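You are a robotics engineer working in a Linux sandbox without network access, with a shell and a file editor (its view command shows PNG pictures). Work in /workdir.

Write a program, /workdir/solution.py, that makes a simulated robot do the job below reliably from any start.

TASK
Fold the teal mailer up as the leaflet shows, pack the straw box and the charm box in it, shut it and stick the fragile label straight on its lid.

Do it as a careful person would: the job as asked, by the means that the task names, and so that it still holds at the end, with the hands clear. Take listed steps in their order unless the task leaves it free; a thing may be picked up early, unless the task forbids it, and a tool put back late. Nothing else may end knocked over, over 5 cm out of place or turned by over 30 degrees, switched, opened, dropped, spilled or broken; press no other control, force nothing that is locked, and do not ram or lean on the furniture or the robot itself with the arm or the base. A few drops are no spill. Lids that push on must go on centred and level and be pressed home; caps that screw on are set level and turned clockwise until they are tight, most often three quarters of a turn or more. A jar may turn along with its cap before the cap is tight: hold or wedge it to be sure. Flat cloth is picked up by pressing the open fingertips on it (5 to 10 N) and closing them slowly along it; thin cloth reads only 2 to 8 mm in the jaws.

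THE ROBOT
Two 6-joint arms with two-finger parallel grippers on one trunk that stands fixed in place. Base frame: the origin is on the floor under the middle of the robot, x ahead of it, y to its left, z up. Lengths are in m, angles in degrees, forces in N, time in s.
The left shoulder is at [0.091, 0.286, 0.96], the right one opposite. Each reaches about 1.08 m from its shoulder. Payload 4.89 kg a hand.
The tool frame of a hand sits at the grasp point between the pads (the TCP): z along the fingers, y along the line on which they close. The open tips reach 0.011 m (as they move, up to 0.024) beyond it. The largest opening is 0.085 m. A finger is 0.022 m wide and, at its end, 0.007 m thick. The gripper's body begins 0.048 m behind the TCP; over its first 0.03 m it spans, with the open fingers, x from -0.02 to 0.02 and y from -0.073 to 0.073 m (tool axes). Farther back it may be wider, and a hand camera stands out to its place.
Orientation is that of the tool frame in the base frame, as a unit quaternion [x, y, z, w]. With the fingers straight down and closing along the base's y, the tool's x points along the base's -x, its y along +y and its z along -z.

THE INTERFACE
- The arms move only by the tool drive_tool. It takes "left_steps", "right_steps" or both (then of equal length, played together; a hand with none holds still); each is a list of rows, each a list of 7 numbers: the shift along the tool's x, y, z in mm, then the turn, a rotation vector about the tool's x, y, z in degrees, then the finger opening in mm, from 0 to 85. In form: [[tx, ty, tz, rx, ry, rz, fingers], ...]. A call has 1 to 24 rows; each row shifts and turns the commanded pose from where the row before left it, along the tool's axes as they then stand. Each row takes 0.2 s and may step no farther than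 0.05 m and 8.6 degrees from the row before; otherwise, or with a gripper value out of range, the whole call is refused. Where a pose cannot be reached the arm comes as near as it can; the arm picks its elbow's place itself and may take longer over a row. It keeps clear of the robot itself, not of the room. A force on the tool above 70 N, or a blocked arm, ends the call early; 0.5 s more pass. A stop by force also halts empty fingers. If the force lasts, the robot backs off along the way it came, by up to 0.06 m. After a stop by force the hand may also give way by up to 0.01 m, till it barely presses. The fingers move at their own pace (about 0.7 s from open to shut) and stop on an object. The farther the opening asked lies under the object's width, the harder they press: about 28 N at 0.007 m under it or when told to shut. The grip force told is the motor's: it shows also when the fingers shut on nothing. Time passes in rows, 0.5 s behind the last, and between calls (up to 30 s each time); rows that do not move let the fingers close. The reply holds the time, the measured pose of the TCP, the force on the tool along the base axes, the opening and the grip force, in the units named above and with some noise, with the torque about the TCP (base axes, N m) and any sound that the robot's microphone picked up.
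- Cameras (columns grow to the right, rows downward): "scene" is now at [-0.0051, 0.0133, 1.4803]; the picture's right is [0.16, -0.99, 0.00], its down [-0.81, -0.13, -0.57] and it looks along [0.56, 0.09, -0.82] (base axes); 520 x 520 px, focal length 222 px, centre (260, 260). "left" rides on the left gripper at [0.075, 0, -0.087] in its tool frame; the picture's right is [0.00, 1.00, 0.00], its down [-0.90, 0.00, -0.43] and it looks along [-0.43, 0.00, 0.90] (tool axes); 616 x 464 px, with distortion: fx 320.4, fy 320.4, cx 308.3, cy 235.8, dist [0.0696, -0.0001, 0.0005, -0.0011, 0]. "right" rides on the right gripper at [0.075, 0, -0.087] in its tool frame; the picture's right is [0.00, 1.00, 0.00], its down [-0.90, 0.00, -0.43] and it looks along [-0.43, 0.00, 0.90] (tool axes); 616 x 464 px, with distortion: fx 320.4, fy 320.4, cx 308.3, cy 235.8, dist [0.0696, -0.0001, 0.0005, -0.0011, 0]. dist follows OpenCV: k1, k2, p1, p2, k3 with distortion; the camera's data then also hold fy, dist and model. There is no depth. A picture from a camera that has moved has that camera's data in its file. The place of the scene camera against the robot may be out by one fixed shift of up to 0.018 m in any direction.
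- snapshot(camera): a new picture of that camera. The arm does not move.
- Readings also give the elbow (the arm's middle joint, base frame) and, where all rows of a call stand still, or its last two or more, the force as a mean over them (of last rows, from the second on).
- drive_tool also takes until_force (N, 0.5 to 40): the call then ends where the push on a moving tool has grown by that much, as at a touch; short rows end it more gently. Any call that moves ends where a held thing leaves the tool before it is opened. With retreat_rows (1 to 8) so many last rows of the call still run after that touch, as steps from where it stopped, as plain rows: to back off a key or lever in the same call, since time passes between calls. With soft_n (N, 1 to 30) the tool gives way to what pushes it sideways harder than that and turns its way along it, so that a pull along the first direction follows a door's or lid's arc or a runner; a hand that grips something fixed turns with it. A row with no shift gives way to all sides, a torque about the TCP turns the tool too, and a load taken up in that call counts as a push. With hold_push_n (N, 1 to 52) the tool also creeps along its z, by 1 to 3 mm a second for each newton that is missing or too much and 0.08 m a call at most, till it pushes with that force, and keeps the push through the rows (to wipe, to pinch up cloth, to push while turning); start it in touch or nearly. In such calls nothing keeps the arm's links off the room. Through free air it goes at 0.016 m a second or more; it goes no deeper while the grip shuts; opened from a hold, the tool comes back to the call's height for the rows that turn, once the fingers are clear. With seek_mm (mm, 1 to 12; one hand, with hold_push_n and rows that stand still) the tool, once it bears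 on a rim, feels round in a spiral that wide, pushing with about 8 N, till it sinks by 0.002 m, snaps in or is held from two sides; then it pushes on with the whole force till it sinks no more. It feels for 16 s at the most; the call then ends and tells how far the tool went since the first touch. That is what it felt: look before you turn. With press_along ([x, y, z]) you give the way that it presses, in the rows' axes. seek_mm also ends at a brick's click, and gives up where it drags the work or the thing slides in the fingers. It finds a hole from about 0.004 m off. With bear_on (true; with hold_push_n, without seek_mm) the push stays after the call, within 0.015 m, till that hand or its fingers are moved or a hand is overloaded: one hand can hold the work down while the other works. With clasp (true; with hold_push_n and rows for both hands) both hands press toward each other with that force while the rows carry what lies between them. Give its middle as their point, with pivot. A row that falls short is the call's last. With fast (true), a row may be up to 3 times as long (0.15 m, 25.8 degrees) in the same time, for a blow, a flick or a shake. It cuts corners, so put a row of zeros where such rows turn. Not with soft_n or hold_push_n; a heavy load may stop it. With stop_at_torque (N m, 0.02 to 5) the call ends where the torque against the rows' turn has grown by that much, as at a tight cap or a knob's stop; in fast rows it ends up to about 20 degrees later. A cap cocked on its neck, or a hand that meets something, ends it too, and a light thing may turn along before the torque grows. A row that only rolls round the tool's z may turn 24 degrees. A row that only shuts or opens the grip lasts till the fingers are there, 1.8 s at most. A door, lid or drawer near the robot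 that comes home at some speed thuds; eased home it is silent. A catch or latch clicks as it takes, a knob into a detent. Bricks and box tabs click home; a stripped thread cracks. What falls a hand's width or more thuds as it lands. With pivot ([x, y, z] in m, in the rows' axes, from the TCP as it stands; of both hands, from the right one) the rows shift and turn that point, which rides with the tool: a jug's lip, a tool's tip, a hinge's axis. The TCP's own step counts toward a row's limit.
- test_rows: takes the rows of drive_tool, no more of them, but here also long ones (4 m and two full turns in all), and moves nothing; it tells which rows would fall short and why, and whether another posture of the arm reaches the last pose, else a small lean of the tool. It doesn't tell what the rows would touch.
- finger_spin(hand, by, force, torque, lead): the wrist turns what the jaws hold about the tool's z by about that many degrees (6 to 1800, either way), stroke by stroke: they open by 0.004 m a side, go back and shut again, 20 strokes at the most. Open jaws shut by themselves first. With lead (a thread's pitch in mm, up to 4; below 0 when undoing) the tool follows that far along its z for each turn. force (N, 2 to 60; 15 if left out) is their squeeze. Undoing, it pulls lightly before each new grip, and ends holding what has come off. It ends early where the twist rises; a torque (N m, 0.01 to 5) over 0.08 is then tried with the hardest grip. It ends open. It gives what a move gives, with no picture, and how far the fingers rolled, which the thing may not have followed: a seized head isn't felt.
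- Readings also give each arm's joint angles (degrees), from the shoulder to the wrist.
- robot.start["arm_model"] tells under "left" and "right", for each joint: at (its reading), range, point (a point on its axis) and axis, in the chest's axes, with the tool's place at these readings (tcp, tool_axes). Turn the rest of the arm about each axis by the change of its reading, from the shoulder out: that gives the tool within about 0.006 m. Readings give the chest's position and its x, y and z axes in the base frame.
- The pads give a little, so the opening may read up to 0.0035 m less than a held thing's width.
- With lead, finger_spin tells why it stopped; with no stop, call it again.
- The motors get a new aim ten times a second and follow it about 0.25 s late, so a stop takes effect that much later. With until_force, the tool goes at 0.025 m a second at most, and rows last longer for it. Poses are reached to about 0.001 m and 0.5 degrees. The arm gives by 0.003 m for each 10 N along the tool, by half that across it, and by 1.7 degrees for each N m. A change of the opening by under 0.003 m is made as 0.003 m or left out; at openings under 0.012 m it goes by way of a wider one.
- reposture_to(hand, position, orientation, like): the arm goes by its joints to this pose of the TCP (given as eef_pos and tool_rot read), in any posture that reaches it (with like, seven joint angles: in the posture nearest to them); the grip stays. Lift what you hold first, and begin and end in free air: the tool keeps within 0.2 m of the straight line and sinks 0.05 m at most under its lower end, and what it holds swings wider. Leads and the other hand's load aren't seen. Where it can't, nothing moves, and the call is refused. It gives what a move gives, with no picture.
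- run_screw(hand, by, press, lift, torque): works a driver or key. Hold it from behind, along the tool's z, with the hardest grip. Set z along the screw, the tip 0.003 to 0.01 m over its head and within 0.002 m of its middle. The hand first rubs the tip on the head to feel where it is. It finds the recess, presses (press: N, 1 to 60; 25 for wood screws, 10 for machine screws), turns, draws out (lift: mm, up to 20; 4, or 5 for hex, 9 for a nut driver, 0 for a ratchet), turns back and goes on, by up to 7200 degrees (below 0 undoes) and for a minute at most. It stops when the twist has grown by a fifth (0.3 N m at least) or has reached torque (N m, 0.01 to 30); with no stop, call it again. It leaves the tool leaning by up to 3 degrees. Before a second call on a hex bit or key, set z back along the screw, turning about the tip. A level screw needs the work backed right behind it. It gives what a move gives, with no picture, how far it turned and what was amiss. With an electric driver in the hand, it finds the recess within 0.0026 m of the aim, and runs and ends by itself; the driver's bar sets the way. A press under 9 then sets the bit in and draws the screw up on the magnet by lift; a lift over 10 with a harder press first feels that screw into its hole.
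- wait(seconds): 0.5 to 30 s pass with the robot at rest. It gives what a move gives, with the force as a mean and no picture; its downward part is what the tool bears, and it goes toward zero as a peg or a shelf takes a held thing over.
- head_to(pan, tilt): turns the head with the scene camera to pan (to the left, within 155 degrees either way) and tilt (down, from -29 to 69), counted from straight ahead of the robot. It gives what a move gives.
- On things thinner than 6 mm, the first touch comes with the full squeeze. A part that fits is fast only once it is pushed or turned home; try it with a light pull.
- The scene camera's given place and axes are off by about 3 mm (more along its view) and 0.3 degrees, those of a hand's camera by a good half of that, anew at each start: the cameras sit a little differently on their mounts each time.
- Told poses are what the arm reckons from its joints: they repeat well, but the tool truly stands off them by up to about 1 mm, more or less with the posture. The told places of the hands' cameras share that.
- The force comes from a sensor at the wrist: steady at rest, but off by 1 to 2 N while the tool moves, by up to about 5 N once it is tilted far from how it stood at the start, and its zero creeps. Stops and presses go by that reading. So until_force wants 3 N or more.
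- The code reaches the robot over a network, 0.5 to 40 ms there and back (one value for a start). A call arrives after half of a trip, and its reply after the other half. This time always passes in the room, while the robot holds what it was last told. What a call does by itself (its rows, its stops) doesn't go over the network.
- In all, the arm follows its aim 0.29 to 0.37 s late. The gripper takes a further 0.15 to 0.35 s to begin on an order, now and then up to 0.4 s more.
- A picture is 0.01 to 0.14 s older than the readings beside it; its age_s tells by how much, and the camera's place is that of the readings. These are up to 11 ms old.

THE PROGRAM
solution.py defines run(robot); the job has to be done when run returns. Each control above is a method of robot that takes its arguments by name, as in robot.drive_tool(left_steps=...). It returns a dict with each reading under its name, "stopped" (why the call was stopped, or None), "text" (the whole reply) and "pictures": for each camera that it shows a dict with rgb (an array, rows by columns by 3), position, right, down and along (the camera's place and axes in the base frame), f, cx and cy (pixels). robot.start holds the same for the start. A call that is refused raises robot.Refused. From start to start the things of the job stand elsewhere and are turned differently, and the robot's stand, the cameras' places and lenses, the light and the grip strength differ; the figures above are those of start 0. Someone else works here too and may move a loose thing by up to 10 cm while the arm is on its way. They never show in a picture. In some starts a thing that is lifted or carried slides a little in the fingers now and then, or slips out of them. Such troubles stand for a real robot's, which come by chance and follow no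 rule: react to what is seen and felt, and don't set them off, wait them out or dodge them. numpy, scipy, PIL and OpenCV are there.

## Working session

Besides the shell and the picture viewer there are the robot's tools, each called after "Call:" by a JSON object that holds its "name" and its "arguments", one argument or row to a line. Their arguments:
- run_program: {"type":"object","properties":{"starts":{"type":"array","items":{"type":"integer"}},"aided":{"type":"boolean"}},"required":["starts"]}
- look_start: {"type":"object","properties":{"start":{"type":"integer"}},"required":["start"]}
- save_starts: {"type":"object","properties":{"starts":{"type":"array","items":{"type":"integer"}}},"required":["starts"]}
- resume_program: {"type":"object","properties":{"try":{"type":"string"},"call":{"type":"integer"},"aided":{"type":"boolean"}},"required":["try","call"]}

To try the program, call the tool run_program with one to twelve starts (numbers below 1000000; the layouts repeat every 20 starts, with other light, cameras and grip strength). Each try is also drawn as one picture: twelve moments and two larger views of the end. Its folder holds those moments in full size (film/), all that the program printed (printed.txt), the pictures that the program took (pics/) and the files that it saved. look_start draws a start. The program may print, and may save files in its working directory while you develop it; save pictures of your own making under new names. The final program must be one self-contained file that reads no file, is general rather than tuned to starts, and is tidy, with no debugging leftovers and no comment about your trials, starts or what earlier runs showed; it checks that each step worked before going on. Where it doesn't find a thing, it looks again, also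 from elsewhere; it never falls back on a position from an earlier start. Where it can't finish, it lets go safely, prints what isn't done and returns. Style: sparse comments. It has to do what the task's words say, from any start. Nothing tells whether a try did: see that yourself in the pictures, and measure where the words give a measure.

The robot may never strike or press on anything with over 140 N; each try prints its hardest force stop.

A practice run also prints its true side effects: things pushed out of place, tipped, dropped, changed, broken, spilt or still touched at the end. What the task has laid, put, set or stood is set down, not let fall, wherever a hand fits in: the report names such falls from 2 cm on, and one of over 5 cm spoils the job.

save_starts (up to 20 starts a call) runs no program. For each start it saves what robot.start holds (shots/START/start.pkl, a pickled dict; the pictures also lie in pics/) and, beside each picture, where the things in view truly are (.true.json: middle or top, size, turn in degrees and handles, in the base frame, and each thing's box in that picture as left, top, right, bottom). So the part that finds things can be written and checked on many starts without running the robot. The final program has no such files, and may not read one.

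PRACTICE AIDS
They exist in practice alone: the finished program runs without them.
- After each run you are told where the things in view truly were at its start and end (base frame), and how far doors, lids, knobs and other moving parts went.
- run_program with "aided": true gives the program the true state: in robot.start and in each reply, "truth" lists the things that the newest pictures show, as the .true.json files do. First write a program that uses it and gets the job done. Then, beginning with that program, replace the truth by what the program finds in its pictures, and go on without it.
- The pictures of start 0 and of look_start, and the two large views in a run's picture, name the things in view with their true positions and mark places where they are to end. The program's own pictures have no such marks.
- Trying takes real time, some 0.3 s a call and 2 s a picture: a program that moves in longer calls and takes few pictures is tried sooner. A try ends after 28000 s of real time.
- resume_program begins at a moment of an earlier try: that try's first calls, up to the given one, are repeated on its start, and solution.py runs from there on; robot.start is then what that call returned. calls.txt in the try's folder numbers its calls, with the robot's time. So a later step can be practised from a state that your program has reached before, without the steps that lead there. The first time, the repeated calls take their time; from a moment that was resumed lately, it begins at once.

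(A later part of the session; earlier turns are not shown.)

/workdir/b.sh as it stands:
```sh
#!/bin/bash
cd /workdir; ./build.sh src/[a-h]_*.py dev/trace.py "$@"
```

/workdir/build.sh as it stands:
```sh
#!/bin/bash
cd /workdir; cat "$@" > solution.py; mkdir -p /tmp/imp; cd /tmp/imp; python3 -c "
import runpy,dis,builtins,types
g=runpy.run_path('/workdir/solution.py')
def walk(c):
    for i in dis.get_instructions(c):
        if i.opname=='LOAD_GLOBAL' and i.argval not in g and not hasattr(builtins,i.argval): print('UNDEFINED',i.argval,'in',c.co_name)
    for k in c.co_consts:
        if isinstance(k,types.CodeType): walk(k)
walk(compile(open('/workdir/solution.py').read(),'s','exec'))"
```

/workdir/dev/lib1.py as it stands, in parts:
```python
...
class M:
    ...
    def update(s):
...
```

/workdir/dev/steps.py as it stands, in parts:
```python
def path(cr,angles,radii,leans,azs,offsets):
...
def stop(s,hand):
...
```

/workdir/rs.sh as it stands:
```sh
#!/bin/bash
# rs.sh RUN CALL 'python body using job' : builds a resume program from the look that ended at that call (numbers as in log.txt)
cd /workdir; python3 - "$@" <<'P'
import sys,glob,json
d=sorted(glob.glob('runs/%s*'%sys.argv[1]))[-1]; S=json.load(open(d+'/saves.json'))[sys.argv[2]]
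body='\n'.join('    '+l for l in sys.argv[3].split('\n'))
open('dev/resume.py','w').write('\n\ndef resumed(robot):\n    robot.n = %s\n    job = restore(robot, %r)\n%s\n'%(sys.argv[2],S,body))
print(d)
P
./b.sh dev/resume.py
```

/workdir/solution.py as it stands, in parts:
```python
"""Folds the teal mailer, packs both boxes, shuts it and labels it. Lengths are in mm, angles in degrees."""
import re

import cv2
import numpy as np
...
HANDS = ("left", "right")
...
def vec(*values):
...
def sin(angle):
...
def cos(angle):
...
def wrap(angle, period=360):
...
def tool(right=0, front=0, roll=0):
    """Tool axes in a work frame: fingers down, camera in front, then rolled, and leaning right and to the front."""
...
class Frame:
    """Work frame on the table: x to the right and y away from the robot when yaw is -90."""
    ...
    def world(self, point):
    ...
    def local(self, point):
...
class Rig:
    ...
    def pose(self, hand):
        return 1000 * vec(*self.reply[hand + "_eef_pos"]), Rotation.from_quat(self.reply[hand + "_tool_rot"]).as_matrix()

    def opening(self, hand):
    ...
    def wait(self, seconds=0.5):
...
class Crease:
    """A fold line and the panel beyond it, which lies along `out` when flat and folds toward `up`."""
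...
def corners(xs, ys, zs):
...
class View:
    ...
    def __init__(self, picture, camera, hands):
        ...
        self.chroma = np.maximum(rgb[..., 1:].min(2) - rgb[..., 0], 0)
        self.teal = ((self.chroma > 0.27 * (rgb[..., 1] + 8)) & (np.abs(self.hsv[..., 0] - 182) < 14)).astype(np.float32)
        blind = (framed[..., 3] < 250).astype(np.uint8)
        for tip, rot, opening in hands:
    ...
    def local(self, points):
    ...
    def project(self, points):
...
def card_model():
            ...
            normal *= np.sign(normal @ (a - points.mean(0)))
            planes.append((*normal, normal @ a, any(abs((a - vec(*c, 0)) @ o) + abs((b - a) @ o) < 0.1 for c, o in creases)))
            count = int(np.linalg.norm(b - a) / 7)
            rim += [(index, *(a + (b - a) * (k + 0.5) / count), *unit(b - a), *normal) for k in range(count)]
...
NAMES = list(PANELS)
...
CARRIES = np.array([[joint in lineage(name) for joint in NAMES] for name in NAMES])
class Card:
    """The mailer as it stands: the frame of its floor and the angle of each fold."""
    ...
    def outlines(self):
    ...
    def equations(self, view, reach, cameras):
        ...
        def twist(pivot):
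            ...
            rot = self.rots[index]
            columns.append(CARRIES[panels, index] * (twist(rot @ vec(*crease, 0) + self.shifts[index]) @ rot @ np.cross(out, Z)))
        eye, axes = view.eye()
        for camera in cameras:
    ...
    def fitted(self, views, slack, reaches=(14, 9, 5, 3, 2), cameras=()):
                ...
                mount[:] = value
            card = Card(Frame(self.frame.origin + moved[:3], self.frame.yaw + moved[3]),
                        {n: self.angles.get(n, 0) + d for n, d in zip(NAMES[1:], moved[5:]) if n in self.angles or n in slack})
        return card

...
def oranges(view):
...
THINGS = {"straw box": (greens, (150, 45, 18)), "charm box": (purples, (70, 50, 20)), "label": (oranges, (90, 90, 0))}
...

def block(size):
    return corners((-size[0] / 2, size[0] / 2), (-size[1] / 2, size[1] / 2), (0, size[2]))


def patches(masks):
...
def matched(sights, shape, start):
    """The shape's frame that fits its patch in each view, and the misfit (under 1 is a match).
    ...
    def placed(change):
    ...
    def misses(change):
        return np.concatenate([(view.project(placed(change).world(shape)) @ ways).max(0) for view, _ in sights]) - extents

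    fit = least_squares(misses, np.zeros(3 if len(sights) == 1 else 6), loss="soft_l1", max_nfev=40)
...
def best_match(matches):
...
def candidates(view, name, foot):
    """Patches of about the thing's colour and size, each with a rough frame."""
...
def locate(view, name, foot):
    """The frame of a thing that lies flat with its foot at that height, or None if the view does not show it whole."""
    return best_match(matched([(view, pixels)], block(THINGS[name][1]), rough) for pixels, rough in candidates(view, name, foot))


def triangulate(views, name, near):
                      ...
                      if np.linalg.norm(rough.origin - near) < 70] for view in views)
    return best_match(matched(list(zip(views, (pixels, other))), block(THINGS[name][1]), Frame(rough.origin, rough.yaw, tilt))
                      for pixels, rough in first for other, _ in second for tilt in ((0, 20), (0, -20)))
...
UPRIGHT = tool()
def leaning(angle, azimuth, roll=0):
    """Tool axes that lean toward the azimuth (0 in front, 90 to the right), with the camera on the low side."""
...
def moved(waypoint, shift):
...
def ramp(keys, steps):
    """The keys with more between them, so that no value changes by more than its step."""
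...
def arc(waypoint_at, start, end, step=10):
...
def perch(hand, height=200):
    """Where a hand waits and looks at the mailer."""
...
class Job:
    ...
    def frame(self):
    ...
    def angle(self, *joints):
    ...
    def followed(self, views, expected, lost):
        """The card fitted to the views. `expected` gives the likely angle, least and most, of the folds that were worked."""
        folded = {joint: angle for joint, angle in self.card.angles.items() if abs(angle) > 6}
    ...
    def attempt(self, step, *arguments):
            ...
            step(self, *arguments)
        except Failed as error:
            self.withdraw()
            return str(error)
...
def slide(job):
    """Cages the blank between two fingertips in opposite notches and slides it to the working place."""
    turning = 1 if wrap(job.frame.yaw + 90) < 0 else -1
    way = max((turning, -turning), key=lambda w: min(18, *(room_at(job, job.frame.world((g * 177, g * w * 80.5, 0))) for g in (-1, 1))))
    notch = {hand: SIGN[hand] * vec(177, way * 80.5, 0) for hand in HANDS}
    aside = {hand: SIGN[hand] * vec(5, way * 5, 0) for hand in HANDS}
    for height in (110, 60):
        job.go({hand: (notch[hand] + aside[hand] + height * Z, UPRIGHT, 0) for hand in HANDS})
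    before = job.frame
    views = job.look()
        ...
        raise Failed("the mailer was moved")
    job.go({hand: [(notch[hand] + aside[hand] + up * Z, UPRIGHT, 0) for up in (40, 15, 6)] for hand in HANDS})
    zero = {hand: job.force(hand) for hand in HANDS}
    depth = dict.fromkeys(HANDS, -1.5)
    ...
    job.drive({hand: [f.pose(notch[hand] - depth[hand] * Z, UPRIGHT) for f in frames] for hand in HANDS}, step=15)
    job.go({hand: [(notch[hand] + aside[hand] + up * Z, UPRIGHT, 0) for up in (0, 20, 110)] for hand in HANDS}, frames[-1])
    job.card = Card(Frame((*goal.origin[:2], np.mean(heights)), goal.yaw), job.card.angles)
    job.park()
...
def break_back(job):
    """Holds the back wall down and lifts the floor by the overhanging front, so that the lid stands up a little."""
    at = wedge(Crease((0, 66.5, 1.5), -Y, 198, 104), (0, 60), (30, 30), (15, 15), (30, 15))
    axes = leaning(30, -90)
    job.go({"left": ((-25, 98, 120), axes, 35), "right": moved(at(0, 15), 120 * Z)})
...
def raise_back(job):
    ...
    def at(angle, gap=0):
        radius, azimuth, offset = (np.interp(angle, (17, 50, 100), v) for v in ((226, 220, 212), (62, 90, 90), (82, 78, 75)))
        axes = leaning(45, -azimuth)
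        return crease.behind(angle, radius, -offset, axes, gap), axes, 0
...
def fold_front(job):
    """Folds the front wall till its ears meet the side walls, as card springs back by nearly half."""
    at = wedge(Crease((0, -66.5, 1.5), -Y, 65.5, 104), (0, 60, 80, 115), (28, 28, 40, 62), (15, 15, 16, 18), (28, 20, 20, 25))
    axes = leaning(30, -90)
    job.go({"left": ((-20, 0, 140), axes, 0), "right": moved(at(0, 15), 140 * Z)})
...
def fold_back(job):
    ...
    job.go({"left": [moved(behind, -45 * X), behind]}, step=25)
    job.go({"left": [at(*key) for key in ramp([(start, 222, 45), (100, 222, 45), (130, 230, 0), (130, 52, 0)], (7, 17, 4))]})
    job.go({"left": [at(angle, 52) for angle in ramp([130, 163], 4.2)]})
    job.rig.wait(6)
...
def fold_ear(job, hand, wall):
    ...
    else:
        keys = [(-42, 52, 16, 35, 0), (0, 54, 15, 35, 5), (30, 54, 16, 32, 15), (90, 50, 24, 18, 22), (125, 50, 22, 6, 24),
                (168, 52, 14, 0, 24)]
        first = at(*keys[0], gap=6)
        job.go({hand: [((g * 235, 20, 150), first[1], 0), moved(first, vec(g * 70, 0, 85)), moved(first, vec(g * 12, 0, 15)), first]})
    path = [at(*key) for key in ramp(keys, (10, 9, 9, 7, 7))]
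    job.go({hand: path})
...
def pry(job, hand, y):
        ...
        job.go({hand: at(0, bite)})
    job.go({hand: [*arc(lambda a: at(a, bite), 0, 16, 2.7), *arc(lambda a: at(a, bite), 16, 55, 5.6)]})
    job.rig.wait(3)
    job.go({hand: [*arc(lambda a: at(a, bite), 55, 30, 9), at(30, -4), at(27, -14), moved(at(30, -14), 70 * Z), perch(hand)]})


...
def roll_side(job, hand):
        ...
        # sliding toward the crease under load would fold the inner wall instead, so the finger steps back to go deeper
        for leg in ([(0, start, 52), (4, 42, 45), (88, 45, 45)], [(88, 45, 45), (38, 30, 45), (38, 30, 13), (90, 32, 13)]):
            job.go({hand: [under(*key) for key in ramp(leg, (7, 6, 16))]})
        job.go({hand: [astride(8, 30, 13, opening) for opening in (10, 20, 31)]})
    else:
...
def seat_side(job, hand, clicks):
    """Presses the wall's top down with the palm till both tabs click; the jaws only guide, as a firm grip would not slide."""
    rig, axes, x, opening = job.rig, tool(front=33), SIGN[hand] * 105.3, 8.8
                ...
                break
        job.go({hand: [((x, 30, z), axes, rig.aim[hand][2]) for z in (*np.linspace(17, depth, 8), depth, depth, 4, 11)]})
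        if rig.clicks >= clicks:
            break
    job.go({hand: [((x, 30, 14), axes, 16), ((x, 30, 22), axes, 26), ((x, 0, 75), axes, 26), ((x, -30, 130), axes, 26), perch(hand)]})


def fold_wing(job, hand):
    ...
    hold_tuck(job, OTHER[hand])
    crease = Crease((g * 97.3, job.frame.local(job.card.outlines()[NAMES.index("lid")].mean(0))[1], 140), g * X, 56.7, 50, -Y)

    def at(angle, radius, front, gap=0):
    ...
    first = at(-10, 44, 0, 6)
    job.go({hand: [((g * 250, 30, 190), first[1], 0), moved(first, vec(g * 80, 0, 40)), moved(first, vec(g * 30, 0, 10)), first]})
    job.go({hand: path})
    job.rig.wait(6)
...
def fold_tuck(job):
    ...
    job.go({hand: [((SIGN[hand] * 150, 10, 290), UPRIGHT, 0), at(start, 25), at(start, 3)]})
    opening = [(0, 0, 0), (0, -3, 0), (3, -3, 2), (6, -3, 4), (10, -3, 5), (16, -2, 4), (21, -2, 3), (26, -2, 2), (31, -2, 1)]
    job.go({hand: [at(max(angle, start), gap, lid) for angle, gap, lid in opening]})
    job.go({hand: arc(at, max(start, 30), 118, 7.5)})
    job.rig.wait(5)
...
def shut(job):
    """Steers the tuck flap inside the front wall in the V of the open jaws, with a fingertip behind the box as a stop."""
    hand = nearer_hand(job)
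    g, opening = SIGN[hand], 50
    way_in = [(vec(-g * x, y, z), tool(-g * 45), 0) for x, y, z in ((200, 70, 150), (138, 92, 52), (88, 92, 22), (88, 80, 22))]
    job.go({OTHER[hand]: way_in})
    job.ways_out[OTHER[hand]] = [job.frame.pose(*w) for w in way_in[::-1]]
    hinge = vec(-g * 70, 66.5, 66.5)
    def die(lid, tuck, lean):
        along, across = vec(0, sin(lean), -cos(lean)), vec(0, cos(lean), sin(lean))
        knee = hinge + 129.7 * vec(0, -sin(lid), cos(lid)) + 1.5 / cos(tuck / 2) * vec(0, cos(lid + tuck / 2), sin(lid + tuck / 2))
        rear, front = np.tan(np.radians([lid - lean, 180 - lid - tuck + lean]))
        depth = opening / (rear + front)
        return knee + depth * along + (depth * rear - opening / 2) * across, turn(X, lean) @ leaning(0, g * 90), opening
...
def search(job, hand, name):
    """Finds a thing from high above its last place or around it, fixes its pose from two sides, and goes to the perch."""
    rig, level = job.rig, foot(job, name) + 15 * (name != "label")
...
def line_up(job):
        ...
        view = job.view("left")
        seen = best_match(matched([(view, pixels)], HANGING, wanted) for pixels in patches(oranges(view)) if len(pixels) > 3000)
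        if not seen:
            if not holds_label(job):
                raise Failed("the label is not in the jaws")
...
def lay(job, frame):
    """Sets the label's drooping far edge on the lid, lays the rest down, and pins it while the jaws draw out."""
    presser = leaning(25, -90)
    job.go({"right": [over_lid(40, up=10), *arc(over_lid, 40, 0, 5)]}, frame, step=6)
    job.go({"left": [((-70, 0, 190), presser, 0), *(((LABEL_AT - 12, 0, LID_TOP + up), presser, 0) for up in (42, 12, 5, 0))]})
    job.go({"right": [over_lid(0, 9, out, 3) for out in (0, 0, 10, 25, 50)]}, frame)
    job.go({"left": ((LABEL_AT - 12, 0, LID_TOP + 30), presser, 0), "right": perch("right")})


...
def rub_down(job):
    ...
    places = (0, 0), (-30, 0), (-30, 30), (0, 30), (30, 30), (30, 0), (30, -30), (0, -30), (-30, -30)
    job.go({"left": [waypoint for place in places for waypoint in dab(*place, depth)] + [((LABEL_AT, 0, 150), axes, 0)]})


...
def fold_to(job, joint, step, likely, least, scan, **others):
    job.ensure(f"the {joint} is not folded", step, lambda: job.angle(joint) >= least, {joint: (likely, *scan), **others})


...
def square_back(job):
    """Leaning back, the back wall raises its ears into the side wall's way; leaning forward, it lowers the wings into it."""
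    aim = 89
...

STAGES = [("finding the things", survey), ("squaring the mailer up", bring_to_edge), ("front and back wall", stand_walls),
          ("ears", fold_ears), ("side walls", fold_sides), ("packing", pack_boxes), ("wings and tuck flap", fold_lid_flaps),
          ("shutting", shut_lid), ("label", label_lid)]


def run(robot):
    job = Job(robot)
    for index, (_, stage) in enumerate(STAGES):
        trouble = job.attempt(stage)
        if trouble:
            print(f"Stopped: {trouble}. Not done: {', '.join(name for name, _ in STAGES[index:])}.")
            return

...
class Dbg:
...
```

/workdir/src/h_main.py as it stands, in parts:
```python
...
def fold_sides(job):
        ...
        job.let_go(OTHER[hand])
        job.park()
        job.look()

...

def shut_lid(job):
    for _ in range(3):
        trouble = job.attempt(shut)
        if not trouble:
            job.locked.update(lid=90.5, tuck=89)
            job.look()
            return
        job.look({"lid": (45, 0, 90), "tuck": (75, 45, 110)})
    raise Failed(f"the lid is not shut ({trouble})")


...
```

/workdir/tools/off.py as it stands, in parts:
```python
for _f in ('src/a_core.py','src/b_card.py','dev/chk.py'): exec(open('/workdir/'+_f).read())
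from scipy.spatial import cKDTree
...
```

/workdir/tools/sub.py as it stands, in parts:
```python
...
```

```bash
cd /workdir && cp -r src /tmp/src_before && python3 - <<'P'
exec(open('tools/sub.py').read())
A,B,C,D,E,F,G,H=['src/%s.py'%n for n in ('a_core','b_card','c_sight','d_job','e_place','f_fold','g_pack','h_main')]
sub(A,'''        return 1000 * vec(*self.reply[hand + "_eef_pos"]), Rotation.from_quat(self.reply[hand + "_tool_rot"]).as_matrix()
''','''        place, quaternion = self.reply[hand + "_eef_pos"], self.reply[hand + "_tool_rot"]
        return 1000 * vec(*place), Rotation.from_quat(quaternion).as_matrix()
''')
s=open(B).read(); open(B,'w').write('\n\n'+s.lstrip('\n'))
sub(C,'''        self.teal = ((self.chroma > 0.27 * (rgb[..., 1] + 8)) & (np.abs(self.hsv[..., 0] - 182) < 14)).astype(np.float32)
''','''        self.teal = np.float32((self.chroma > 0.27 * (rgb[..., 1] + 8)) & (np.abs(self.hsv[..., 0] - 182) < 14))
''')
sub(C,'''            planes.append((*normal, normal @ a, any(abs((a - vec(*c, 0)) @ o) + abs((b - a) @ o) < 0.1 for c, o in creases)))
''','''            creased = any(abs((a - vec(*c, 0)) @ o) + abs((b - a) @ o) < 0.1 for c, o in creases)
            planes.append((*normal, normal @ a, creased))
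''')
sub(C,'''            columns.append(CARRIES[panels, index] * (twist(rot @ vec(*crease, 0) + self.shifts[index]) @ rot @ np.cross(out, Z)))
''','''            pivot = rot @ vec(*crease, 0) + self.shifts[index]
            columns.append(CARRIES[panels, index] * (twist(pivot) @ rot @ np.cross(out, Z)))
''')
sub(C,'''            card = Card(Frame(self.frame.origin + moved[:3], self.frame.yaw + moved[3]),
                        {n: self.angles.get(n, 0) + d for n, d in zip(NAMES[1:], moved[5:]) if n in self.angles or n in slack})
''','''            angles = {joint: self.angles.get(joint, 0) + swing for joint, swing in zip(NAMES[1:], moved[5:])
                      if joint in self.angles or joint in slack}
            card = Card(Frame(self.frame.origin + moved[:3], self.frame.yaw + moved[3]), angles)
''')
sub(C,'''        return np.concatenate([(view.project(placed(change).world(shape)) @ ways).max(0) for view, _ in sights]) - extents
''','''        points = placed(change).world(shape)
        return np.concatenate([(view.project(points) @ ways).max(0) for view, _ in sights]) - extents
''')
sub(C,'''    return best_match(matched([(view, pixels)], block(THINGS[name][1]), rough) for pixels, rough in candidates(view, name, foot))
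''','''    return best_match(matched([(view, pixels)], block(name), rough) for pixels, rough in candidates(view, name, foot))
''')
sub(C,'''zip(views, (pixels, other))), block(THINGS[name][1]), Frame''','''zip(views, (pixels, other))), block(name), Frame''')
sub(C,'''def block(size):
    return corners((-size[0] / 2, size[0] / 2), (-size[1] / 2, size[1] / 2), (0, size[2]))
''','''def block(name):
    return corners((-0.5, 0.5), (-0.5, 0.5), (0, 1)) * THINGS[name][1]
''')
sub(E,'block(THINGS[name][1])','block(name)')
sub(G,'block(THINGS[name][1])','block(name)')
sub(D,'''"""The card fitted to the views. `expected` gives the likely angle, least and most, of the folds that were worked."""''','''"""The card fitted to the views; `expected` gives the likely, least and most angle of the folds just worked."""''')
sub(E,'''    turning = 1 if wrap(job.frame.yaw + 90) < 0 else -1
    way = max((turning, -turning), key=lambda w: min(18, *(room_at(job, job.frame.world((g * 177, g * w * 80.5, 0))) for g in (-1, 1))))
''','''    def room(diagonal):
        return min(18, *(room_at(job, job.frame.world(g * vec(177, diagonal * 80.5, 0))) for g in (-1, 1)))

    turning = 1 if wrap(job.frame.yaw + 90) < 0 else -1
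    way = max((turning, -turning), key=room)
''')
sub(E,'''    job.go({hand: [(notch[hand] + aside[hand] + up * Z, UPRIGHT, 0) for up in (0, 20, 110)] for hand in HANDS}, frames[-1])
''','''    job.go(above(0, 20, 110), frames[-1])
''')
sub(E,'''    for height in (110, 60):
        job.go({hand: (notch[hand] + aside[hand] + height * Z, UPRIGHT, 0) for hand in HANDS})
''','''
    def above(*heights):
        return {hand: [(notch[hand] + aside[hand] + up * Z, UPRIGHT, 0) for up in heights] for hand in HANDS}

    job.go(above(110))
    job.go(above(60))
''')
sub(E,'''    job.go({hand: [(notch[hand] + aside[hand] + up * Z, UPRIGHT, 0) for up in (40, 15, 6)] for hand in HANDS})
''','''    job.go(above(40, 15, 6))
''')
sub(F,'''        radius, azimuth, offset = (np.interp(angle, (17, 50, 100), v) for v in ((226, 220, 212), (62, 90, 90), (82, 78, 75)))
''','''        radius, azimuth, offset = (np.interp(angle, (17, 50, 100), values)
                                   for values in ((226, 220, 212), (62, 90, 90), (82, 78, 75)))
''')
sub(F,'''    at = wedge(Crease((0, -66.5, 1.5), -Y, 65.5, 104), (0, 60, 80, 115), (28, 28, 40, 62), (15, 15, 16, 18), (28, 20, 20, 25))
''','''    at = wedge(Crease((0, -66.5, 1.5), -Y, 65.5, 104), angles=(0, 60, 80, 115), offsets=(28, 28, 40, 62),
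               depths=(15, 15, 16, 18), leans=(28, 20, 20, 25))
''')
sub(F,'''    at = wedge(Crease((0, 66.5, 1.5), -Y, 198, 104), (0, 60), (30, 30), (15, 15), (30, 15))
''','''    at = wedge(Crease((0, 66.5, 1.5), -Y, 198, 104), angles=(0, 60), offsets=(30, 30), depths=(15, 15), leans=(30, 15))
''')
sub(F,'''    job.go({"left": [at(*key) for key in ramp([(start, 222, 45), (100, 222, 45), (130, 230, 0), (130, 52, 0)], (7, 17, 4))]})
''','''    keys = [(start, 222, 45), (100, 222, 45), (130, 230, 0), (130, 52, 0)]
    job.go({"left": [at(*key) for key in ramp(keys, (7, 17, 4))]})
''')
sub(F,'''        keys = [(-42, 52, 16, 35, 0), (0, 54, 15, 35, 5), (30, 54, 16, 32, 15), (90, 50, 24, 18, 22), (125, 50, 22, 6, 24),
                (168, 52, 14, 0, 24)]
''','''        keys = [(-42, 52, 16, 35, 0), (0, 54, 15, 35, 5), (30, 54, 16, 32, 15), (90, 50, 24, 18, 22),
                (125, 50, 22, 6, 24), (168, 52, 14, 0, 24)]
''')
sub(F,'''        job.go({hand: [((g * 235, 20, 150), first[1], 0), moved(first, vec(g * 70, 0, 85)), moved(first, vec(g * 12, 0, 15)), first]})
''','''        way_in = [moved(first, vec(g * out, 0, up)) for out, up in ((70, 85), (12, 15), (0, 0))]
        job.go({hand: [((g * 235, 20, 150), first[1], 0), *way_in]})
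''')
sub(F,'''    job.go({hand: [*arc(lambda a: at(a, bite), 0, 16, 2.7), *arc(lambda a: at(a, bite), 16, 55, 5.6)]})
    job.rig.wait(3)
    job.go({hand: [*arc(lambda a: at(a, bite), 55, 30, 9), at(30, -4), at(27, -14), moved(at(30, -14), 70 * Z), perch(hand)]})
''','''    biting = partial(at, bite=bite)
    job.go({hand: [*arc(biting, 0, 16, 2.7), *arc(biting, 16, 55, 5.6)]})
    job.rig.wait(3)
    job.go({hand: [*arc(biting, 55, 30, 9), at(30, -4), at(27, -14), moved(at(30, -14), 70 * Z), perch(hand)]})
''')
sub(A,'import re\n','import re\nfrom functools import partial\n')
sub(F,'''        for leg in ([(0, start, 52), (4, 42, 45), (88, 45, 45)], [(88, 45, 45), (38, 30, 45), (38, 30, 13), (90, 32, 13)]):
''','''        for leg in ([(0, start, 52), (4, 42, 45), (88, 45, 45)],
                    [(88, 45, 45), (38, 30, 45), (38, 30, 13), (90, 32, 13)]):
''')
sub(F,'''"""Presses the wall's top down with the palm till both tabs click; the jaws only guide, as a firm grip would not slide."""''','''"""Presses the wall's top down with the palm till both tabs click; the jaws grip lightly, so that they slide."""''')
sub(F,'''        job.go({hand: [((x, 30, z), axes, rig.aim[hand][2]) for z in (*np.linspace(17, depth, 8), depth, depth, 4, 11)]})
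''','''        heights = *np.linspace(17, depth, 8), depth, depth, 4, 11
        job.go({hand: [((x, 30, z), axes, rig.aim[hand][2]) for z in heights]})
''')
sub(F,'''    job.go({hand: [((x, 30, 14), axes, 16), ((x, 30, 22), axes, 26), ((x, 0, 75), axes, 26), ((x, -30, 130), axes, 26), perch(hand)]})
''','''    way_out = [((x, y, z), axes, wide) for y, z, wide in ((30, 14, 16), (30, 22, 26), (0, 75, 26), (-30, 130, 26))]
    job.go({hand: [*way_out, perch(hand)]})
''')
sub(F,'''    crease = Crease((g * 97.3, job.frame.local(job.card.outlines()[NAMES.index("lid")].mean(0))[1], 140), g * X, 56.7, 50, -Y)
''','''    lid = job.frame.local(job.card.outlines()[NAMES.index("lid")].mean(0))
    crease = Crease((g * 97.3, lid[1], 140), g * X, 56.7, 50, -Y)
''')
sub(F,'''    job.go({hand: [((g * 250, 30, 190), first[1], 0), moved(first, vec(g * 80, 0, 40)), moved(first, vec(g * 30, 0, 10)), first]})
''','''    way_in = [moved(first, vec(g * out, 0, up)) for out, up in ((80, 40), (30, 10), (0, 0))]
    job.go({hand: [((g * 250, 30, 190), first[1], 0), *way_in]})
''')
sub(F,'''    opening = [(0, 0, 0), (0, -3, 0), (3, -3, 2), (6, -3, 4), (10, -3, 5), (16, -2, 4), (21, -2, 3), (26, -2, 2), (31, -2, 1)]
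    job.go({hand: [at(max(angle, start), gap, lid) for angle, gap, lid in opening]})
''','''    buckle = [(0, 0, 0), (0, -3, 0), (3, -3, 2), (6, -3, 4), (10, -3, 5), (16, -2, 4), (21, -2, 3), (26, -2, 2),
              (31, -2, 1)]
    job.go({hand: [at(max(angle, start), gap, lid) for angle, gap, lid in buckle]})
''')
sub(F,'''"""Steers the tuck flap inside the front wall in the V of the open jaws, with a fingertip behind the box as a stop."""''','''"""Steers the tuck flap inside the front wall between the open jaws, with a fingertip behind the box as a stop."""''')
sub(F,'''    way_in = [(vec(-g * x, y, z), tool(-g * 45), 0) for x, y, z in ((200, 70, 150), (138, 92, 52), (88, 92, 22), (88, 80, 22))]
''','''    way_in = [(vec(-g * x, y, z), tool(-g * 45), 0)
              for x, y, z in ((200, 70, 150), (138, 92, 52), (88, 92, 22), (88, 80, 22))]
''')
sub(F,'''        knee = hinge + 129.7 * vec(0, -sin(lid), cos(lid)) + 1.5 / cos(tuck / 2) * vec(0, cos(lid + tuck / 2), sin(lid + tuck / 2))
''','''        knee = hinge + 129.7 * vec(0, -sin(lid), cos(lid))
        knee += 1.5 / cos(tuck / 2) * vec(0, cos(lid + tuck / 2), sin(lid + tuck / 2))
''')
sub(G,'''"""Finds a thing from high above its last place or around it, fixes its pose from two sides, and goes to the perch."""''','''"""Finds a thing from high above its last place or around it, and fixes its pose from two sides."""''')
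sub(G,'''        seen = best_match(matched([(view, pixels)], HANGING, wanted) for pixels in patches(oranges(view)) if len(pixels) > 3000)
''','''        seen = best_match(matched([(view, pixels)], HANGING, wanted)
                          for pixels in patches(oranges(view)) if len(pixels) > 3000)
''')
sub(G,'''    job.go({"left": [((-70, 0, 190), presser, 0), *(((LABEL_AT - 12, 0, LID_TOP + up), presser, 0) for up in (42, 12, 5, 0))]})
''','''    job.go({"left": [((-70, 0, 190), presser, 0), *map(pin, (42, 12, 5, 0))]})
''')
sub(G,'''    presser = leaning(25, -90)
''','''    presser = leaning(25, -90)

    def pin(up):
        return (LABEL_AT - 12, 0, LID_TOP + up), presser, 0

''')
sub(G,'''    job.go({"left": ((LABEL_AT - 12, 0, LID_TOP + 30), presser, 0), "right": perch("right")})
''','''    job.go({"left": pin(30), "right": perch("right")})
''')
sub(G,'''    job.go({"left": [waypoint for place in places for waypoint in dab(*place, depth)] + [((LABEL_AT, 0, 150), axes, 0)]})
''','''    dabs = [waypoint for place in places for waypoint in dab(*place, depth)]
    job.go({"left": [*dabs, ((LABEL_AT, 0, 150), axes, 0)]})
''')
sub(H,'''    job.ensure(f"the {joint} is not folded", step, lambda: job.angle(joint) >= least, {joint: (likely, *scan), **others})
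''','''    guess = {joint: (likely, *scan), **others}
    job.ensure(f"the {joint} is not folded", step, lambda: job.angle(joint) >= least, guess)
''')
sub(H,'''"""Leaning back, the back wall raises its ears into the side wall's way; leaning forward, it lowers the wings into it."""''','''"""Sets the back wall upright: leaning, it puts its ears or the lid's wings in the side wall's way."""''')
sub(H,'''STAGES = [("finding the things", survey), ("squaring the mailer up", bring_to_edge), ("front and back wall", stand_walls),
          ("ears", fold_ears), ("side walls", fold_sides), ("packing", pack_boxes), ("wings and tuck flap", fold_lid_flaps),
          ("shutting", shut_lid), ("label", label_lid)]
''','''STAGES = [
    ("finding the things", survey),
    ("squaring the mailer up", bring_to_edge),
    ("folding the front and back wall", stand_walls),
    ("folding the ears", fold_ears),
    ("locking the side walls", fold_sides),
    ("packing the boxes", pack_boxes),
    ("turning the lid's flaps in", fold_lid_flaps),
    ("shutting the lid", shut_lid),
    ("sticking the label on", label_lid),
]
''')
sub(D,'        except Failed as error:\n','        except (Failed, self.rig.robot.Refused) as error:\n')
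P
awk 'length>120 {print FILENAME":"FNR": "length": "$0}' src/*.py; ./build.sh src/[a-h]_*.py; wc solution.py; grep -n "block(" tools/*.py dev/*.py | head; python3 - <<'Q'
import re,ast
s=open('/workdir/solution.py').read()
print(re.findall(r'\n{4,}',s), [m.start() for m in re.finditer(r'[^\n]\n(def|class) ',s)], [m.start() for m in re.finditer(r'[^\n]\n\n(def|class) ',s)])
t=ast.parse(s); names=[n.name for n in ast.walk(t) if isinstance(n,(ast.FunctionDef,ast.ClassDef))]
print([n for n in set(names) if len(re.findall(r'\b'+n+r'\b',s))<2])
Q
grep -n "#" solution.py
```

```text
 1664  9767 75342 solution.py
tools/edge.py:12:    frame=Frame(*sv['frame']); near=min(Frame(*t).world(FEEDER if n=='label' else block(THINGS[n][1]))[:,0].min() for n,t in sv['things'].items())
['\n\n\n\n'] [] []
['run']
148:                # card that gives way between the jaws reads like a lost load
1167:        # sliding toward the crease under load would fold the inner wall instead, so the finger steps back to go deeper
1182:        # a weak grip needs the longer lever to drag the tabs over the floor
```

```bash
cd /workdir && cat tools/lib.py | head -50; cat tools/relook.py 2>/dev/null | head -40; python3 - <<'Q'
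s=open('/workdir/solution.py').read()
i=s.index('\n\n\n\n'); print(repr(s[i-80:i+60]))
Q
```

```text
import sys,json,pickle,time,glob
src=''.join(open('/workdir/src/'+f).read() for f in ('a_core.py','b_card.py','c_sight.py'))
exec(src)
from PIL import Image
np.set_printoptions(suppress=True,precision=1,linewidth=200)
def hands_of(d):
    out=[]
    for h in HANDS:
        R=Rotation.from_quat(d[h+'_tool_rot']).as_matrix(); o=1000*d[h+'_gripper_width']; out.append((1000*vec(*d[h+'_eef_pos'])+R[:,2]*tip_length(o),R,o))
    return out
def truth(s):
    T={}
    for c in ('scene','left','right'):
        for t in json.load(open(f'/workdir/shots/{s}/pics/000_{c}.true.json'))['things']: T[t['name']]=t
    return T
def load(f,mount=None,opening=0):
    p=json.load(open(f.replace('.png','.json'))); p['rgb']=np.array(Image.open(f).convert('RGB')); hands=[]
    if 'dist' in p:
        A=np.column_stack([p[k] for k in ('right','down','along')]); R=A@np.array([[0,-.903,-.429],[1,0,0],[0,-.429,.903]]).T
        hands=[(1000*vec(*p['position'])-R@vec(75,0,-87-tip_length(opening)),R,opening)]
    return View(p,Camera('dist' in p),hands)
def draw(view,card,scale=1):
    im=np.clip(view.rgb*(0.6+0.4*view.clear[...,None]),0,255).astype('u1'); im=cv2.resize(im,None,fx=scale,fy=scale,interpolation=cv2.INTER_CUBIC)
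    _,pt,px,n=card.edges(view)
    if len(px):
        ok=view.nearest_steps(pt,px,n,2)[1]
        for p,o in zip(px,ok): cv2.circle(im,tuple(int(v) for v in ((p+0.5)*scale-0.5)*16),16,(255,255,0) if o else (255,0,0),-1,cv2.LINE_AA,4)
    return im
def sheet(ims,cols,out='/workdir/view/a.png'):
    h=max(i.shape[0] for i in ims); w=max(i.shape[1] for i in ims); W=np.zeros((h*((len(ims)+cols-1)//cols),w*cols,3),'u1')
    for k,i in enumerate(ims): W[k//cols*h:k//cols*h+i.shape[0],k%cols*w:k%cols*w+i.shape[1]]=i
    Image.fromarray(W).save(out)
def shots(run):
    out=[]
    for s in pickle.load(open(f'/workdir/runs/{run}/shots.pkl','rb')):
        cam=Camera(s['camera']!='scene'); cam.mount[:]=s['mount']; cam.cast,cam.greys=s['cast']
        p={**s['picture'],'rgb':cv2.imdecode(s['picture']['rgb'],1)}
        out.append((s,lambda p=p,cam=cam,s=s:View(p,cam,s['hands'])))
    return out
exec(open('/workdir/tools/replay.py').read())
for L in looks(shots(sys.argv[1])): relook(L)
'        return self.base + vec(radius, offset, -CARD / 2 - gap - height) @ panel\n\n\n\ndef corners(xs, ys, zs):\n    return np.array([(x, y, z) '
```

```bash
cd /workdir && cat > tools/shut.py <<'P'
exec(open('/workdir/tools/lib.py').read())
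exec(open('/workdir/src/d_job.py').read())
import re,os
for d in sorted(glob.glob('/workdir/runs/08[367]_*')):
    L=open(d+'/log.txt').read().split('\n'); run=os.path.basename(d)
    l=[x for x in L if 'LOOK shut_lid' in x]
    if not l: continue
    n=int(l[0].split()[0][1:]); S=[(s,v) for s,v in shots(run) if n-2<=s['n']<=n]
    views=[v() for s,v in S]; s=S[0][0]
    prev=[x for x,_ in shots(run) if x['n']<n-3][-1]
    j=Job.__new__(Job); j.card=Card(Frame(*s['frame']),s['angles']); j.locked={k:v for k,v in s['locked'].items() if k not in('lid','tuck')}
    out=[]
    for g in ({"lid": (90.5, 90, 90), "tuck": (89, 89, 89)}, {"lid": (45, 0, 80), "tuck": (75, 45, 110)}):
        c=j.followed(views,g,False); sup=c.support(views)
        out.append('L=%.0f T=%.0f ev %d sup %.2f'%(c.angles['lid'],c.angles['tuck'],c.evidence(views),sup.mean()))
    print(run,' | '.join(out),flush=True)
P
timeout 560 python3 tools/shut.py
```

```text
083_start60 L=95 T=91 ev 122 sup 0.90 | L=46 T=76 ev 81 sup 0.88
083_start62 L=105 T=91 ev 104 sup 0.92 | L=46 T=76 ev 98 sup 0.90
083_start63 L=105 T=89 ev 93 sup 0.89 | L=42 T=75 ev 85 sup 0.86
083_start65 L=89 T=87 ev 113 sup 0.90 | L=45 T=75 ev 85 sup 0.88
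083_start66 L=99 T=88 ev 108 sup 0.92 | L=39 T=75 ev 86 sup 0.91
083_start67 L=106 T=91 ev 105 sup 0.91 | L=45 T=76 ev 98 sup 0.89
083_start68 L=89 T=90 ev 130 sup 0.90 | L=45 T=75 ev 84 sup 0.89
083_start69 L=97 T=89 ev 42 sup 0.86 | L=45 T=84 ev 104 sup 0.90
083_start70 L=89 T=89 ev 142 sup 0.92 | L=40 T=75 ev 78 sup 0.90
083_start71 L=102 T=88 ev 107 sup 0.91 | L=42 T=75 ev 86 sup 0.87
086_start61 L=101 T=88 ev 99 sup 0.90 | L=42 T=75 ev 65 sup 0.85
086_start70 L=89 T=89 ev 138 sup 0.91 | L=40 T=75 ev 77 sup 0.87
086_start72 L=89 T=89 ev 142 sup 0.93 | L=44 T=76 ev 103 sup 0.91
086_start73 L=106 T=89 ev 111 sup 0.92 | L=44 T=75 ev 98 sup 0.89
086_start75 L=89 T=90 ev 125 sup 0.90 | L=44 T=76 ev 91 sup 0.88
086_start76 L=90 T=88 ev 159 sup 0.93 | L=43 T=76 ev 116 sup 0.90
086_start77 L=102 T=91 ev 131 sup 0.94 | L=46 T=45 ev 149 sup 0.95
086_start78 L=89 T=89 ev 118 sup 0.88 | L=45 T=76 ev 83 sup 0.85
086_start79 L=100 T=90 ev 101 sup 0.90 | L=43 T=76 ev 95 sup 0.88
087_start74 L=104 T=89 ev 86 sup 0.90 | L=44 T=76 ev 96 sup 0.88
087_start80 L=95 T=92 ev 106 sup 0.90 | L=46 T=76 ev 90 sup 0.88
087_start81 L=97 T=89 ev 112 sup 0.91 | L=44 T=75 ev 100 sup 0.88
087_start82 L=89 T=91 ev 113 sup 0.90 | L=46 T=76 ev 75 sup 0.87
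087_start83 L=98 T=89 ev 107 sup 0.91 | L=42 T=76 ev 83 sup 0.88
087_start84 L=89 T=89 ev 116 sup 0.90 | L=44 T=76 ev 87 sup 0.88
087_start85 L=97 T=91 ev 67 sup 0.88 | L=46 T=83 ev 122 sup 0.92
087_start86 L=101 T=86 ev 98 sup 0.90 | L=40 T=45 ev 70 sup 0.86
087_start87 L=99 T=89 ev 98 sup 0.91 | L=45 T=76 ev 105 sup 0.90
087_start88 L=89 T=87 ev 125 sup 0.90 | L=45 T=76 ev 81 sup 0.87
087_start89 L=102 T=89 ev 107 sup 0.89 | L=43 T=76 ev 99 sup 0.89
087_start90 L=100 T=88 ev 124 sup 0.91 | L=39 T=75 ev 100 sup 0.89
```

```bash
cd /workdir && python3 - <<'P'
exec(open('tools/sub.py').read())
s=open('src/b_card.py').read(); open('src/b_card.py','w').write(s.rstrip('\n')+'\n')
sub('src/h_main.py','''def shut_lid(job):
    for _ in range(3):
        trouble = job.attempt(shut)
        if not trouble:
            job.locked.update(lid=90.5, tuck=89)
            job.look()
            return
        job.look({"lid": (45, 0, 90), "tuck": (75, 45, 110)})
    raise Failed(f"the lid is not shut ({trouble})")
''','''def lid_stands_open(job):
    """Whether each hand sees teal, not the table, just above the far end of where the shut lid would be."""
    teal = []
    for hand in HANDS:
        view = job.view(hand)
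        pixels = view.project(job.frame.world(corners([-SIGN[hand] * 90], range(-30, 15, 5), [LID_TOP + 28])))[None]
        teal.append(view.sample(view.teal, pixels)[view.sample(view.clear, pixels) > 0.99])
    return min((seen.mean() for seen in teal if len(seen)), default=0) > 0.4


def shut_lid(job):
    for _ in range(3):
        trouble = job.attempt(shut)
        if not trouble and not lid_stands_open(job):
            job.locked.update(lid=90.5, tuck=89)
            job.look()
            return
        job.look({"lid": (45, 0, 80), "tuck": (75, 45, 110)})
    raise Failed(f"the lid is not shut ({trouble or 'it springs open'})")
''')
P
cat > tools/shut.py <<'P'
exec(open('/workdir/tools/lib.py').read())
import re,os
ims=[]
for d in sorted(glob.glob('/workdir/runs/08[367]_*')):
    L=open(d+'/log.txt').read().split('\n'); run=os.path.basename(d)
    l=[x for x in L if 'LOOK shut_lid' in x]
    if not l: continue
    n=int(l[0].split()[0][1:]); S=[(s,v) for s,v in shots(run) if n-1<=s['n']<=n]
    out=[]
    for (s,v),hand in zip(S,HANDS):
        view=v(); frame=Frame(*s['frame'])
        pixels = view.project(frame.world(corners([-SIGN[hand] * 90], range(-30, 15, 5), [66 + 28])))[None]
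        out.append(view.sample(view.teal, pixels)[view.sample(view.clear, pixels) > 0.99])
        if len(ims)<2:
            im=np.clip(view.rgb*(0.6+0.4*view.clear[...,None]),0,255).astype('u1')
            for p in pixels[0]: cv2.circle(im,tuple(int(x) for x in p),2,(255,0,0),-1)
            ims.append(im)
    print(run,[(len(o),round(float(o.mean()),1) if len(o) else None) for o in out],end=' ')
sheet(ims,2)
P
python3 tools/shut.py
```

```text
083_start60 [(0, None), (0, None)] 083_start62 [(0, None), (0, None)] 083_start63 [(0, None), (0, None)] 083_start65 [(0, None), (0, None)] 083_start66 [(0, None), (0, None)] 083_start67 [(0, None), (0, None)] 083_start68 [(0, None), (0, None)] 083_start69 [(0, None), (0, None)] 083_start70 [(0, None), (0, None)] 083_start71 [(0, None), (0, None)] 086_start61 [(0, None), (0, None)] 086_start70 [(0, None), (0, None)] 086_start72 [(0, None), (0, None)] 086_start73 [(0, None), (0, None)] 086_start75 [(0, None), (0, None)] 086_start76 [(0, None), (0, None)] 086_start77 [(0, None), (0, None)] 086_start78 [(0, None), (0, None)] 086_start79 [(0, None), (0, None)] 087_start74 [(0, None), (0, None)] 087_start80 [(0, None), (0, None)] 087_start81 [(0, None), (0, None)] 087_start82 [(0, None), (0, None)] 087_start83 [(0, None), (0, None)] 087_start84 [(0, None), (0, None)] 087_start85 [(0, None), (0, None)] 087_start86 [(0, None), (0, None)] 087_start87 [(0, None), (0, None)] 087_start88 [(0, None), (0, None)] 087_start89 [(0, None), (0, None)] 087_start90 [(0, None), (0, None)] 
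```

View /workdir/view/a.png

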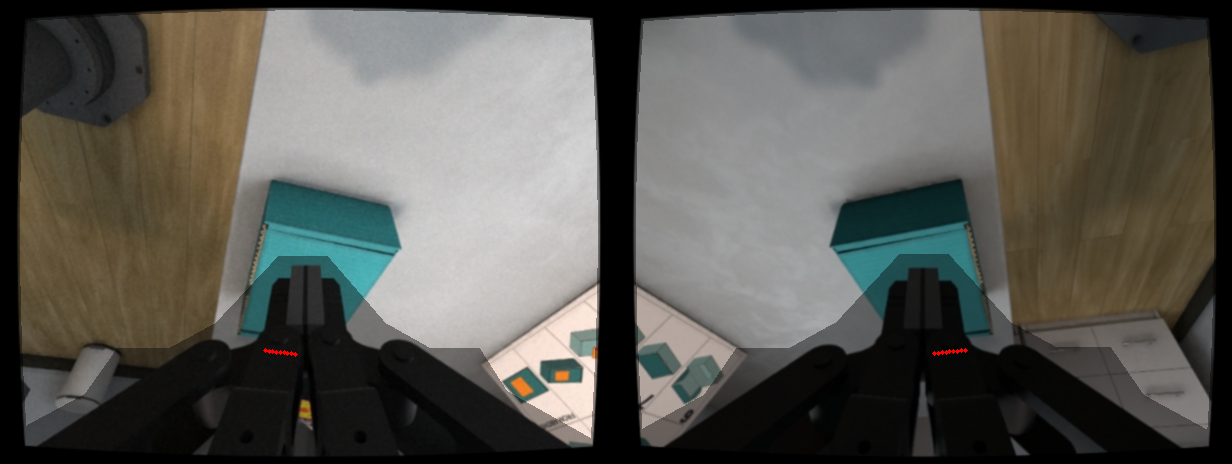

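```bash
cd /workdir && python3 - <<'P'
exec(open('tools/sub.py').read())
sub('src/h_main.py','''    teal = []
    for hand in HANDS:
''','''    job.go({hand: [(*perch(hand)[:2], 85)] * 5 for hand in HANDS})
    teal = []
    for hand in HANDS:
''')
sub('src/h_main.py','''    return min((seen.mean() for''','''    job.park()
    return min((seen.mean() for''')
P
grep LOOK runs/087_start80/log.txt | tail -4 | cut -c1-60
cat > dev/half.py <<'P'


_tries = []
_shut0 = shut
def shut(job):
    _tries.append(1)
    if len(_tries) > 1: return _shut0(job)
    go = Job.go
    def cut(s, paths, *a, **k):
        p = list(paths.values())[0]
        if isinstance(p, list) and len(p) == 7 and p[0][2] == 50: raise Failed('cut')
        return go(s, paths, *a, **k)
    Job.go = cut
    try: job.attempt(_shut0)
    finally: Job.go = go
_open0 = lid_stands_open
def lid_stands_open(job):
    r = _open0(job); print('open', r, job.rig.robot.angles(9).get('lid')); return r
P
```

```text
#282 LOOK fold_to:1497 moved [-0.5 -1.4] 0.4 err [0 1 1] -1 
#292 LOOK fold_to:1497 moved [0.  1.1] -0.0 err [0 1 1] -1 t
#304 LOOK shut_lid:1588 moved [-0.5 -1.5] -0.2 err [0 1 1] -
#331 LOOK label_on_lid:1489 moved [0.5 0.5] -0.5 err  sup ['
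```

```bash
cd /workdir && ./rs.sh 087_start80 292 'shut_lid(job)' && ./b.sh dev/half.py dev/resume.py
```

```text
runs/087_start80
```

Call:
{"name": "resume_program", "arguments": {
  "try": "087_start80",
  "call": 292,
  "aided": true
}}

```text
start 80: the program ran to its end; ended at 635 s after 35 calls; force stops 0; side effects: none; picture: runs/090_start80/film.png
truly, at the start (base frame, m): teal mailer middle [0.733, 0.076, 0.741], turned -67.0 degrees; straw box middle [0.725, 0.464, 0.749], turned -110.0 degrees; teal mailer inside top [0.737, 0.077, 0.743], turned -67.0 degrees; charm box middle [0.823, 0.427, 0.75], turned -103.0 degrees; fragile label middle [0.782, -0.246, 0.815], turned -106.0 degrees; teal mailer right front ear middle [0.695, -0.087, 0.741], turned to -0.0 degrees (shut 90.0, open 0.0); teal mailer left inner wall middle [0.651, 0.271, 0.741], turned to 0.0 degrees (shut 90.0, open 0.0); teal mailer front wall middle [0.642, 0.037, 0.741], turned to 0.0 degrees (shut 90.0, open 0.0); teal mailer left wall top middle [0.665, 0.239, 0.741], turned to 0.0 degrees (shut 90.0, open 0.0); teal mailer left front ear middle [0.591, 0.162, 0.741], turned to -0.0 degrees (shut 90.0, open 0.0); teal mailer left outer wall middle [0.679, 0.206, 0.741], turned to 0.0 degrees (shut 90.0, open 0.0); teal mailer right outer wall middle [0.787, -0.055, 0.741], turned to 0.0 degrees (shut 90.0, open 0.0); teal mailer right wall top middle [0.801, -0.088, 0.741], turned to 0.0 degrees (shut 90.0, open 0.0); label feeder middle [0.819, -0.257, 0.777], turned -106.0 degrees; teal mailer right inner wall middle [0.815, -0.12, 0.741], turned to 0.0 degrees (shut 90.0, open 0.0); teal mailer left back ear middle [0.771, 0.238, 0.741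], turned to 0.0 degrees (shut 90.0, open 0.0)
truly, at the end (base frame, m): fragile label middle [0.782, -0.246, 0.815], turned -106.0 degrees; teal mailer right wall top middle [0.671, 0.021, 0.806], turned to 92.4 degrees (shut 90.0, open 0.0); teal mailer left wall top middle [0.669, 0.231, 0.806], turned to 90.8 degrees (shut 90.0, open 0.0); teal mailer right outer wall middle [0.671, 0.018, 0.774], turned to 89.6 degrees (shut 90.0, open 0.0); teal mailer left outer wall middle [0.669, 0.235, 0.774], turned to 89.6 degrees (shut 90.0, open 0.0); teal mailer right lid wing middle [0.671, 0.033, 0.78], turned to 98.4 degrees (shut 90.0, open 0.0); teal mailer left lid wing middle [0.669, 0.22, 0.78], turned to 98.7 degrees (shut 90.0, open 0.0); teal mailer right inner wall middle [0.671, 0.025, 0.774], turned to 87.0 degrees (shut 90.0, open 0.0); teal mailer left inner wall middle [0.669, 0.228, 0.774], turned to 88.5 degrees (shut 90.0, open 0.0); teal mailer lid middle [0.67, 0.126, 0.804], turned to 91.1 degrees (shut 90.0, open 0.0); teal mailer front wall middle [0.603, 0.126, 0.774], turned to 89.5 degrees (shut 90.0, open 0.0); teal mailer tuck flap middle [0.606, 0.126, 0.773], turned to 88.5 degrees (shut 90.0, open 0.0); teal mailer back wall middle [0.736, 0.127, 0.774], turned to 90.9 degrees (shut 90.0, open 0.0); label feeder middle [0.819, -0.257, 0.777], turned -106.0 degrees
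truly, parts that move: teal mailer right front ear turns from 90 (shut) to 0 (open) degrees: -0 at the start, -9.5 to 162.3 on the way, 89.6 at the end; teal mailer left inner wall turns from 90 (shut) to 0 (open) degrees: 0 at the start, 0 to 112 on the way, 88.5 at the end; teal mailer front wall turns from 90 (shut) to 0 (open) degrees: 0 at the start, 0 to 139.5 on the way, 89.5 at the end; teal mailer left wall top turns from 90 (shut) to 0 (open) degrees: 0 at the start, 0 to 93.6 on the way, 90.8 at the end; teal mailer left front ear turns from 90 (shut) to 0 (open) degrees: -0 at the start, -9.5 to 165.9 on the way, 89.6 at the end; teal mailer left outer wall turns from 90 (shut) to 0 (open) degrees: 0 at the start, -0.1 to 90.7 on the way, 89.6 at the end; teal mailer right outer wall turns from 90 (shut) to 0 (open) degrees: 0 at the start, -0.1 to 90.5 on the way, 89.6 at the end; teal mailer right wall top turns from 90 (shut) to 0 (open) degrees: 0 at the start, -0.2 to 98.1 on the way, 92.4 at the end
open True 69.8
open False 91.1
```

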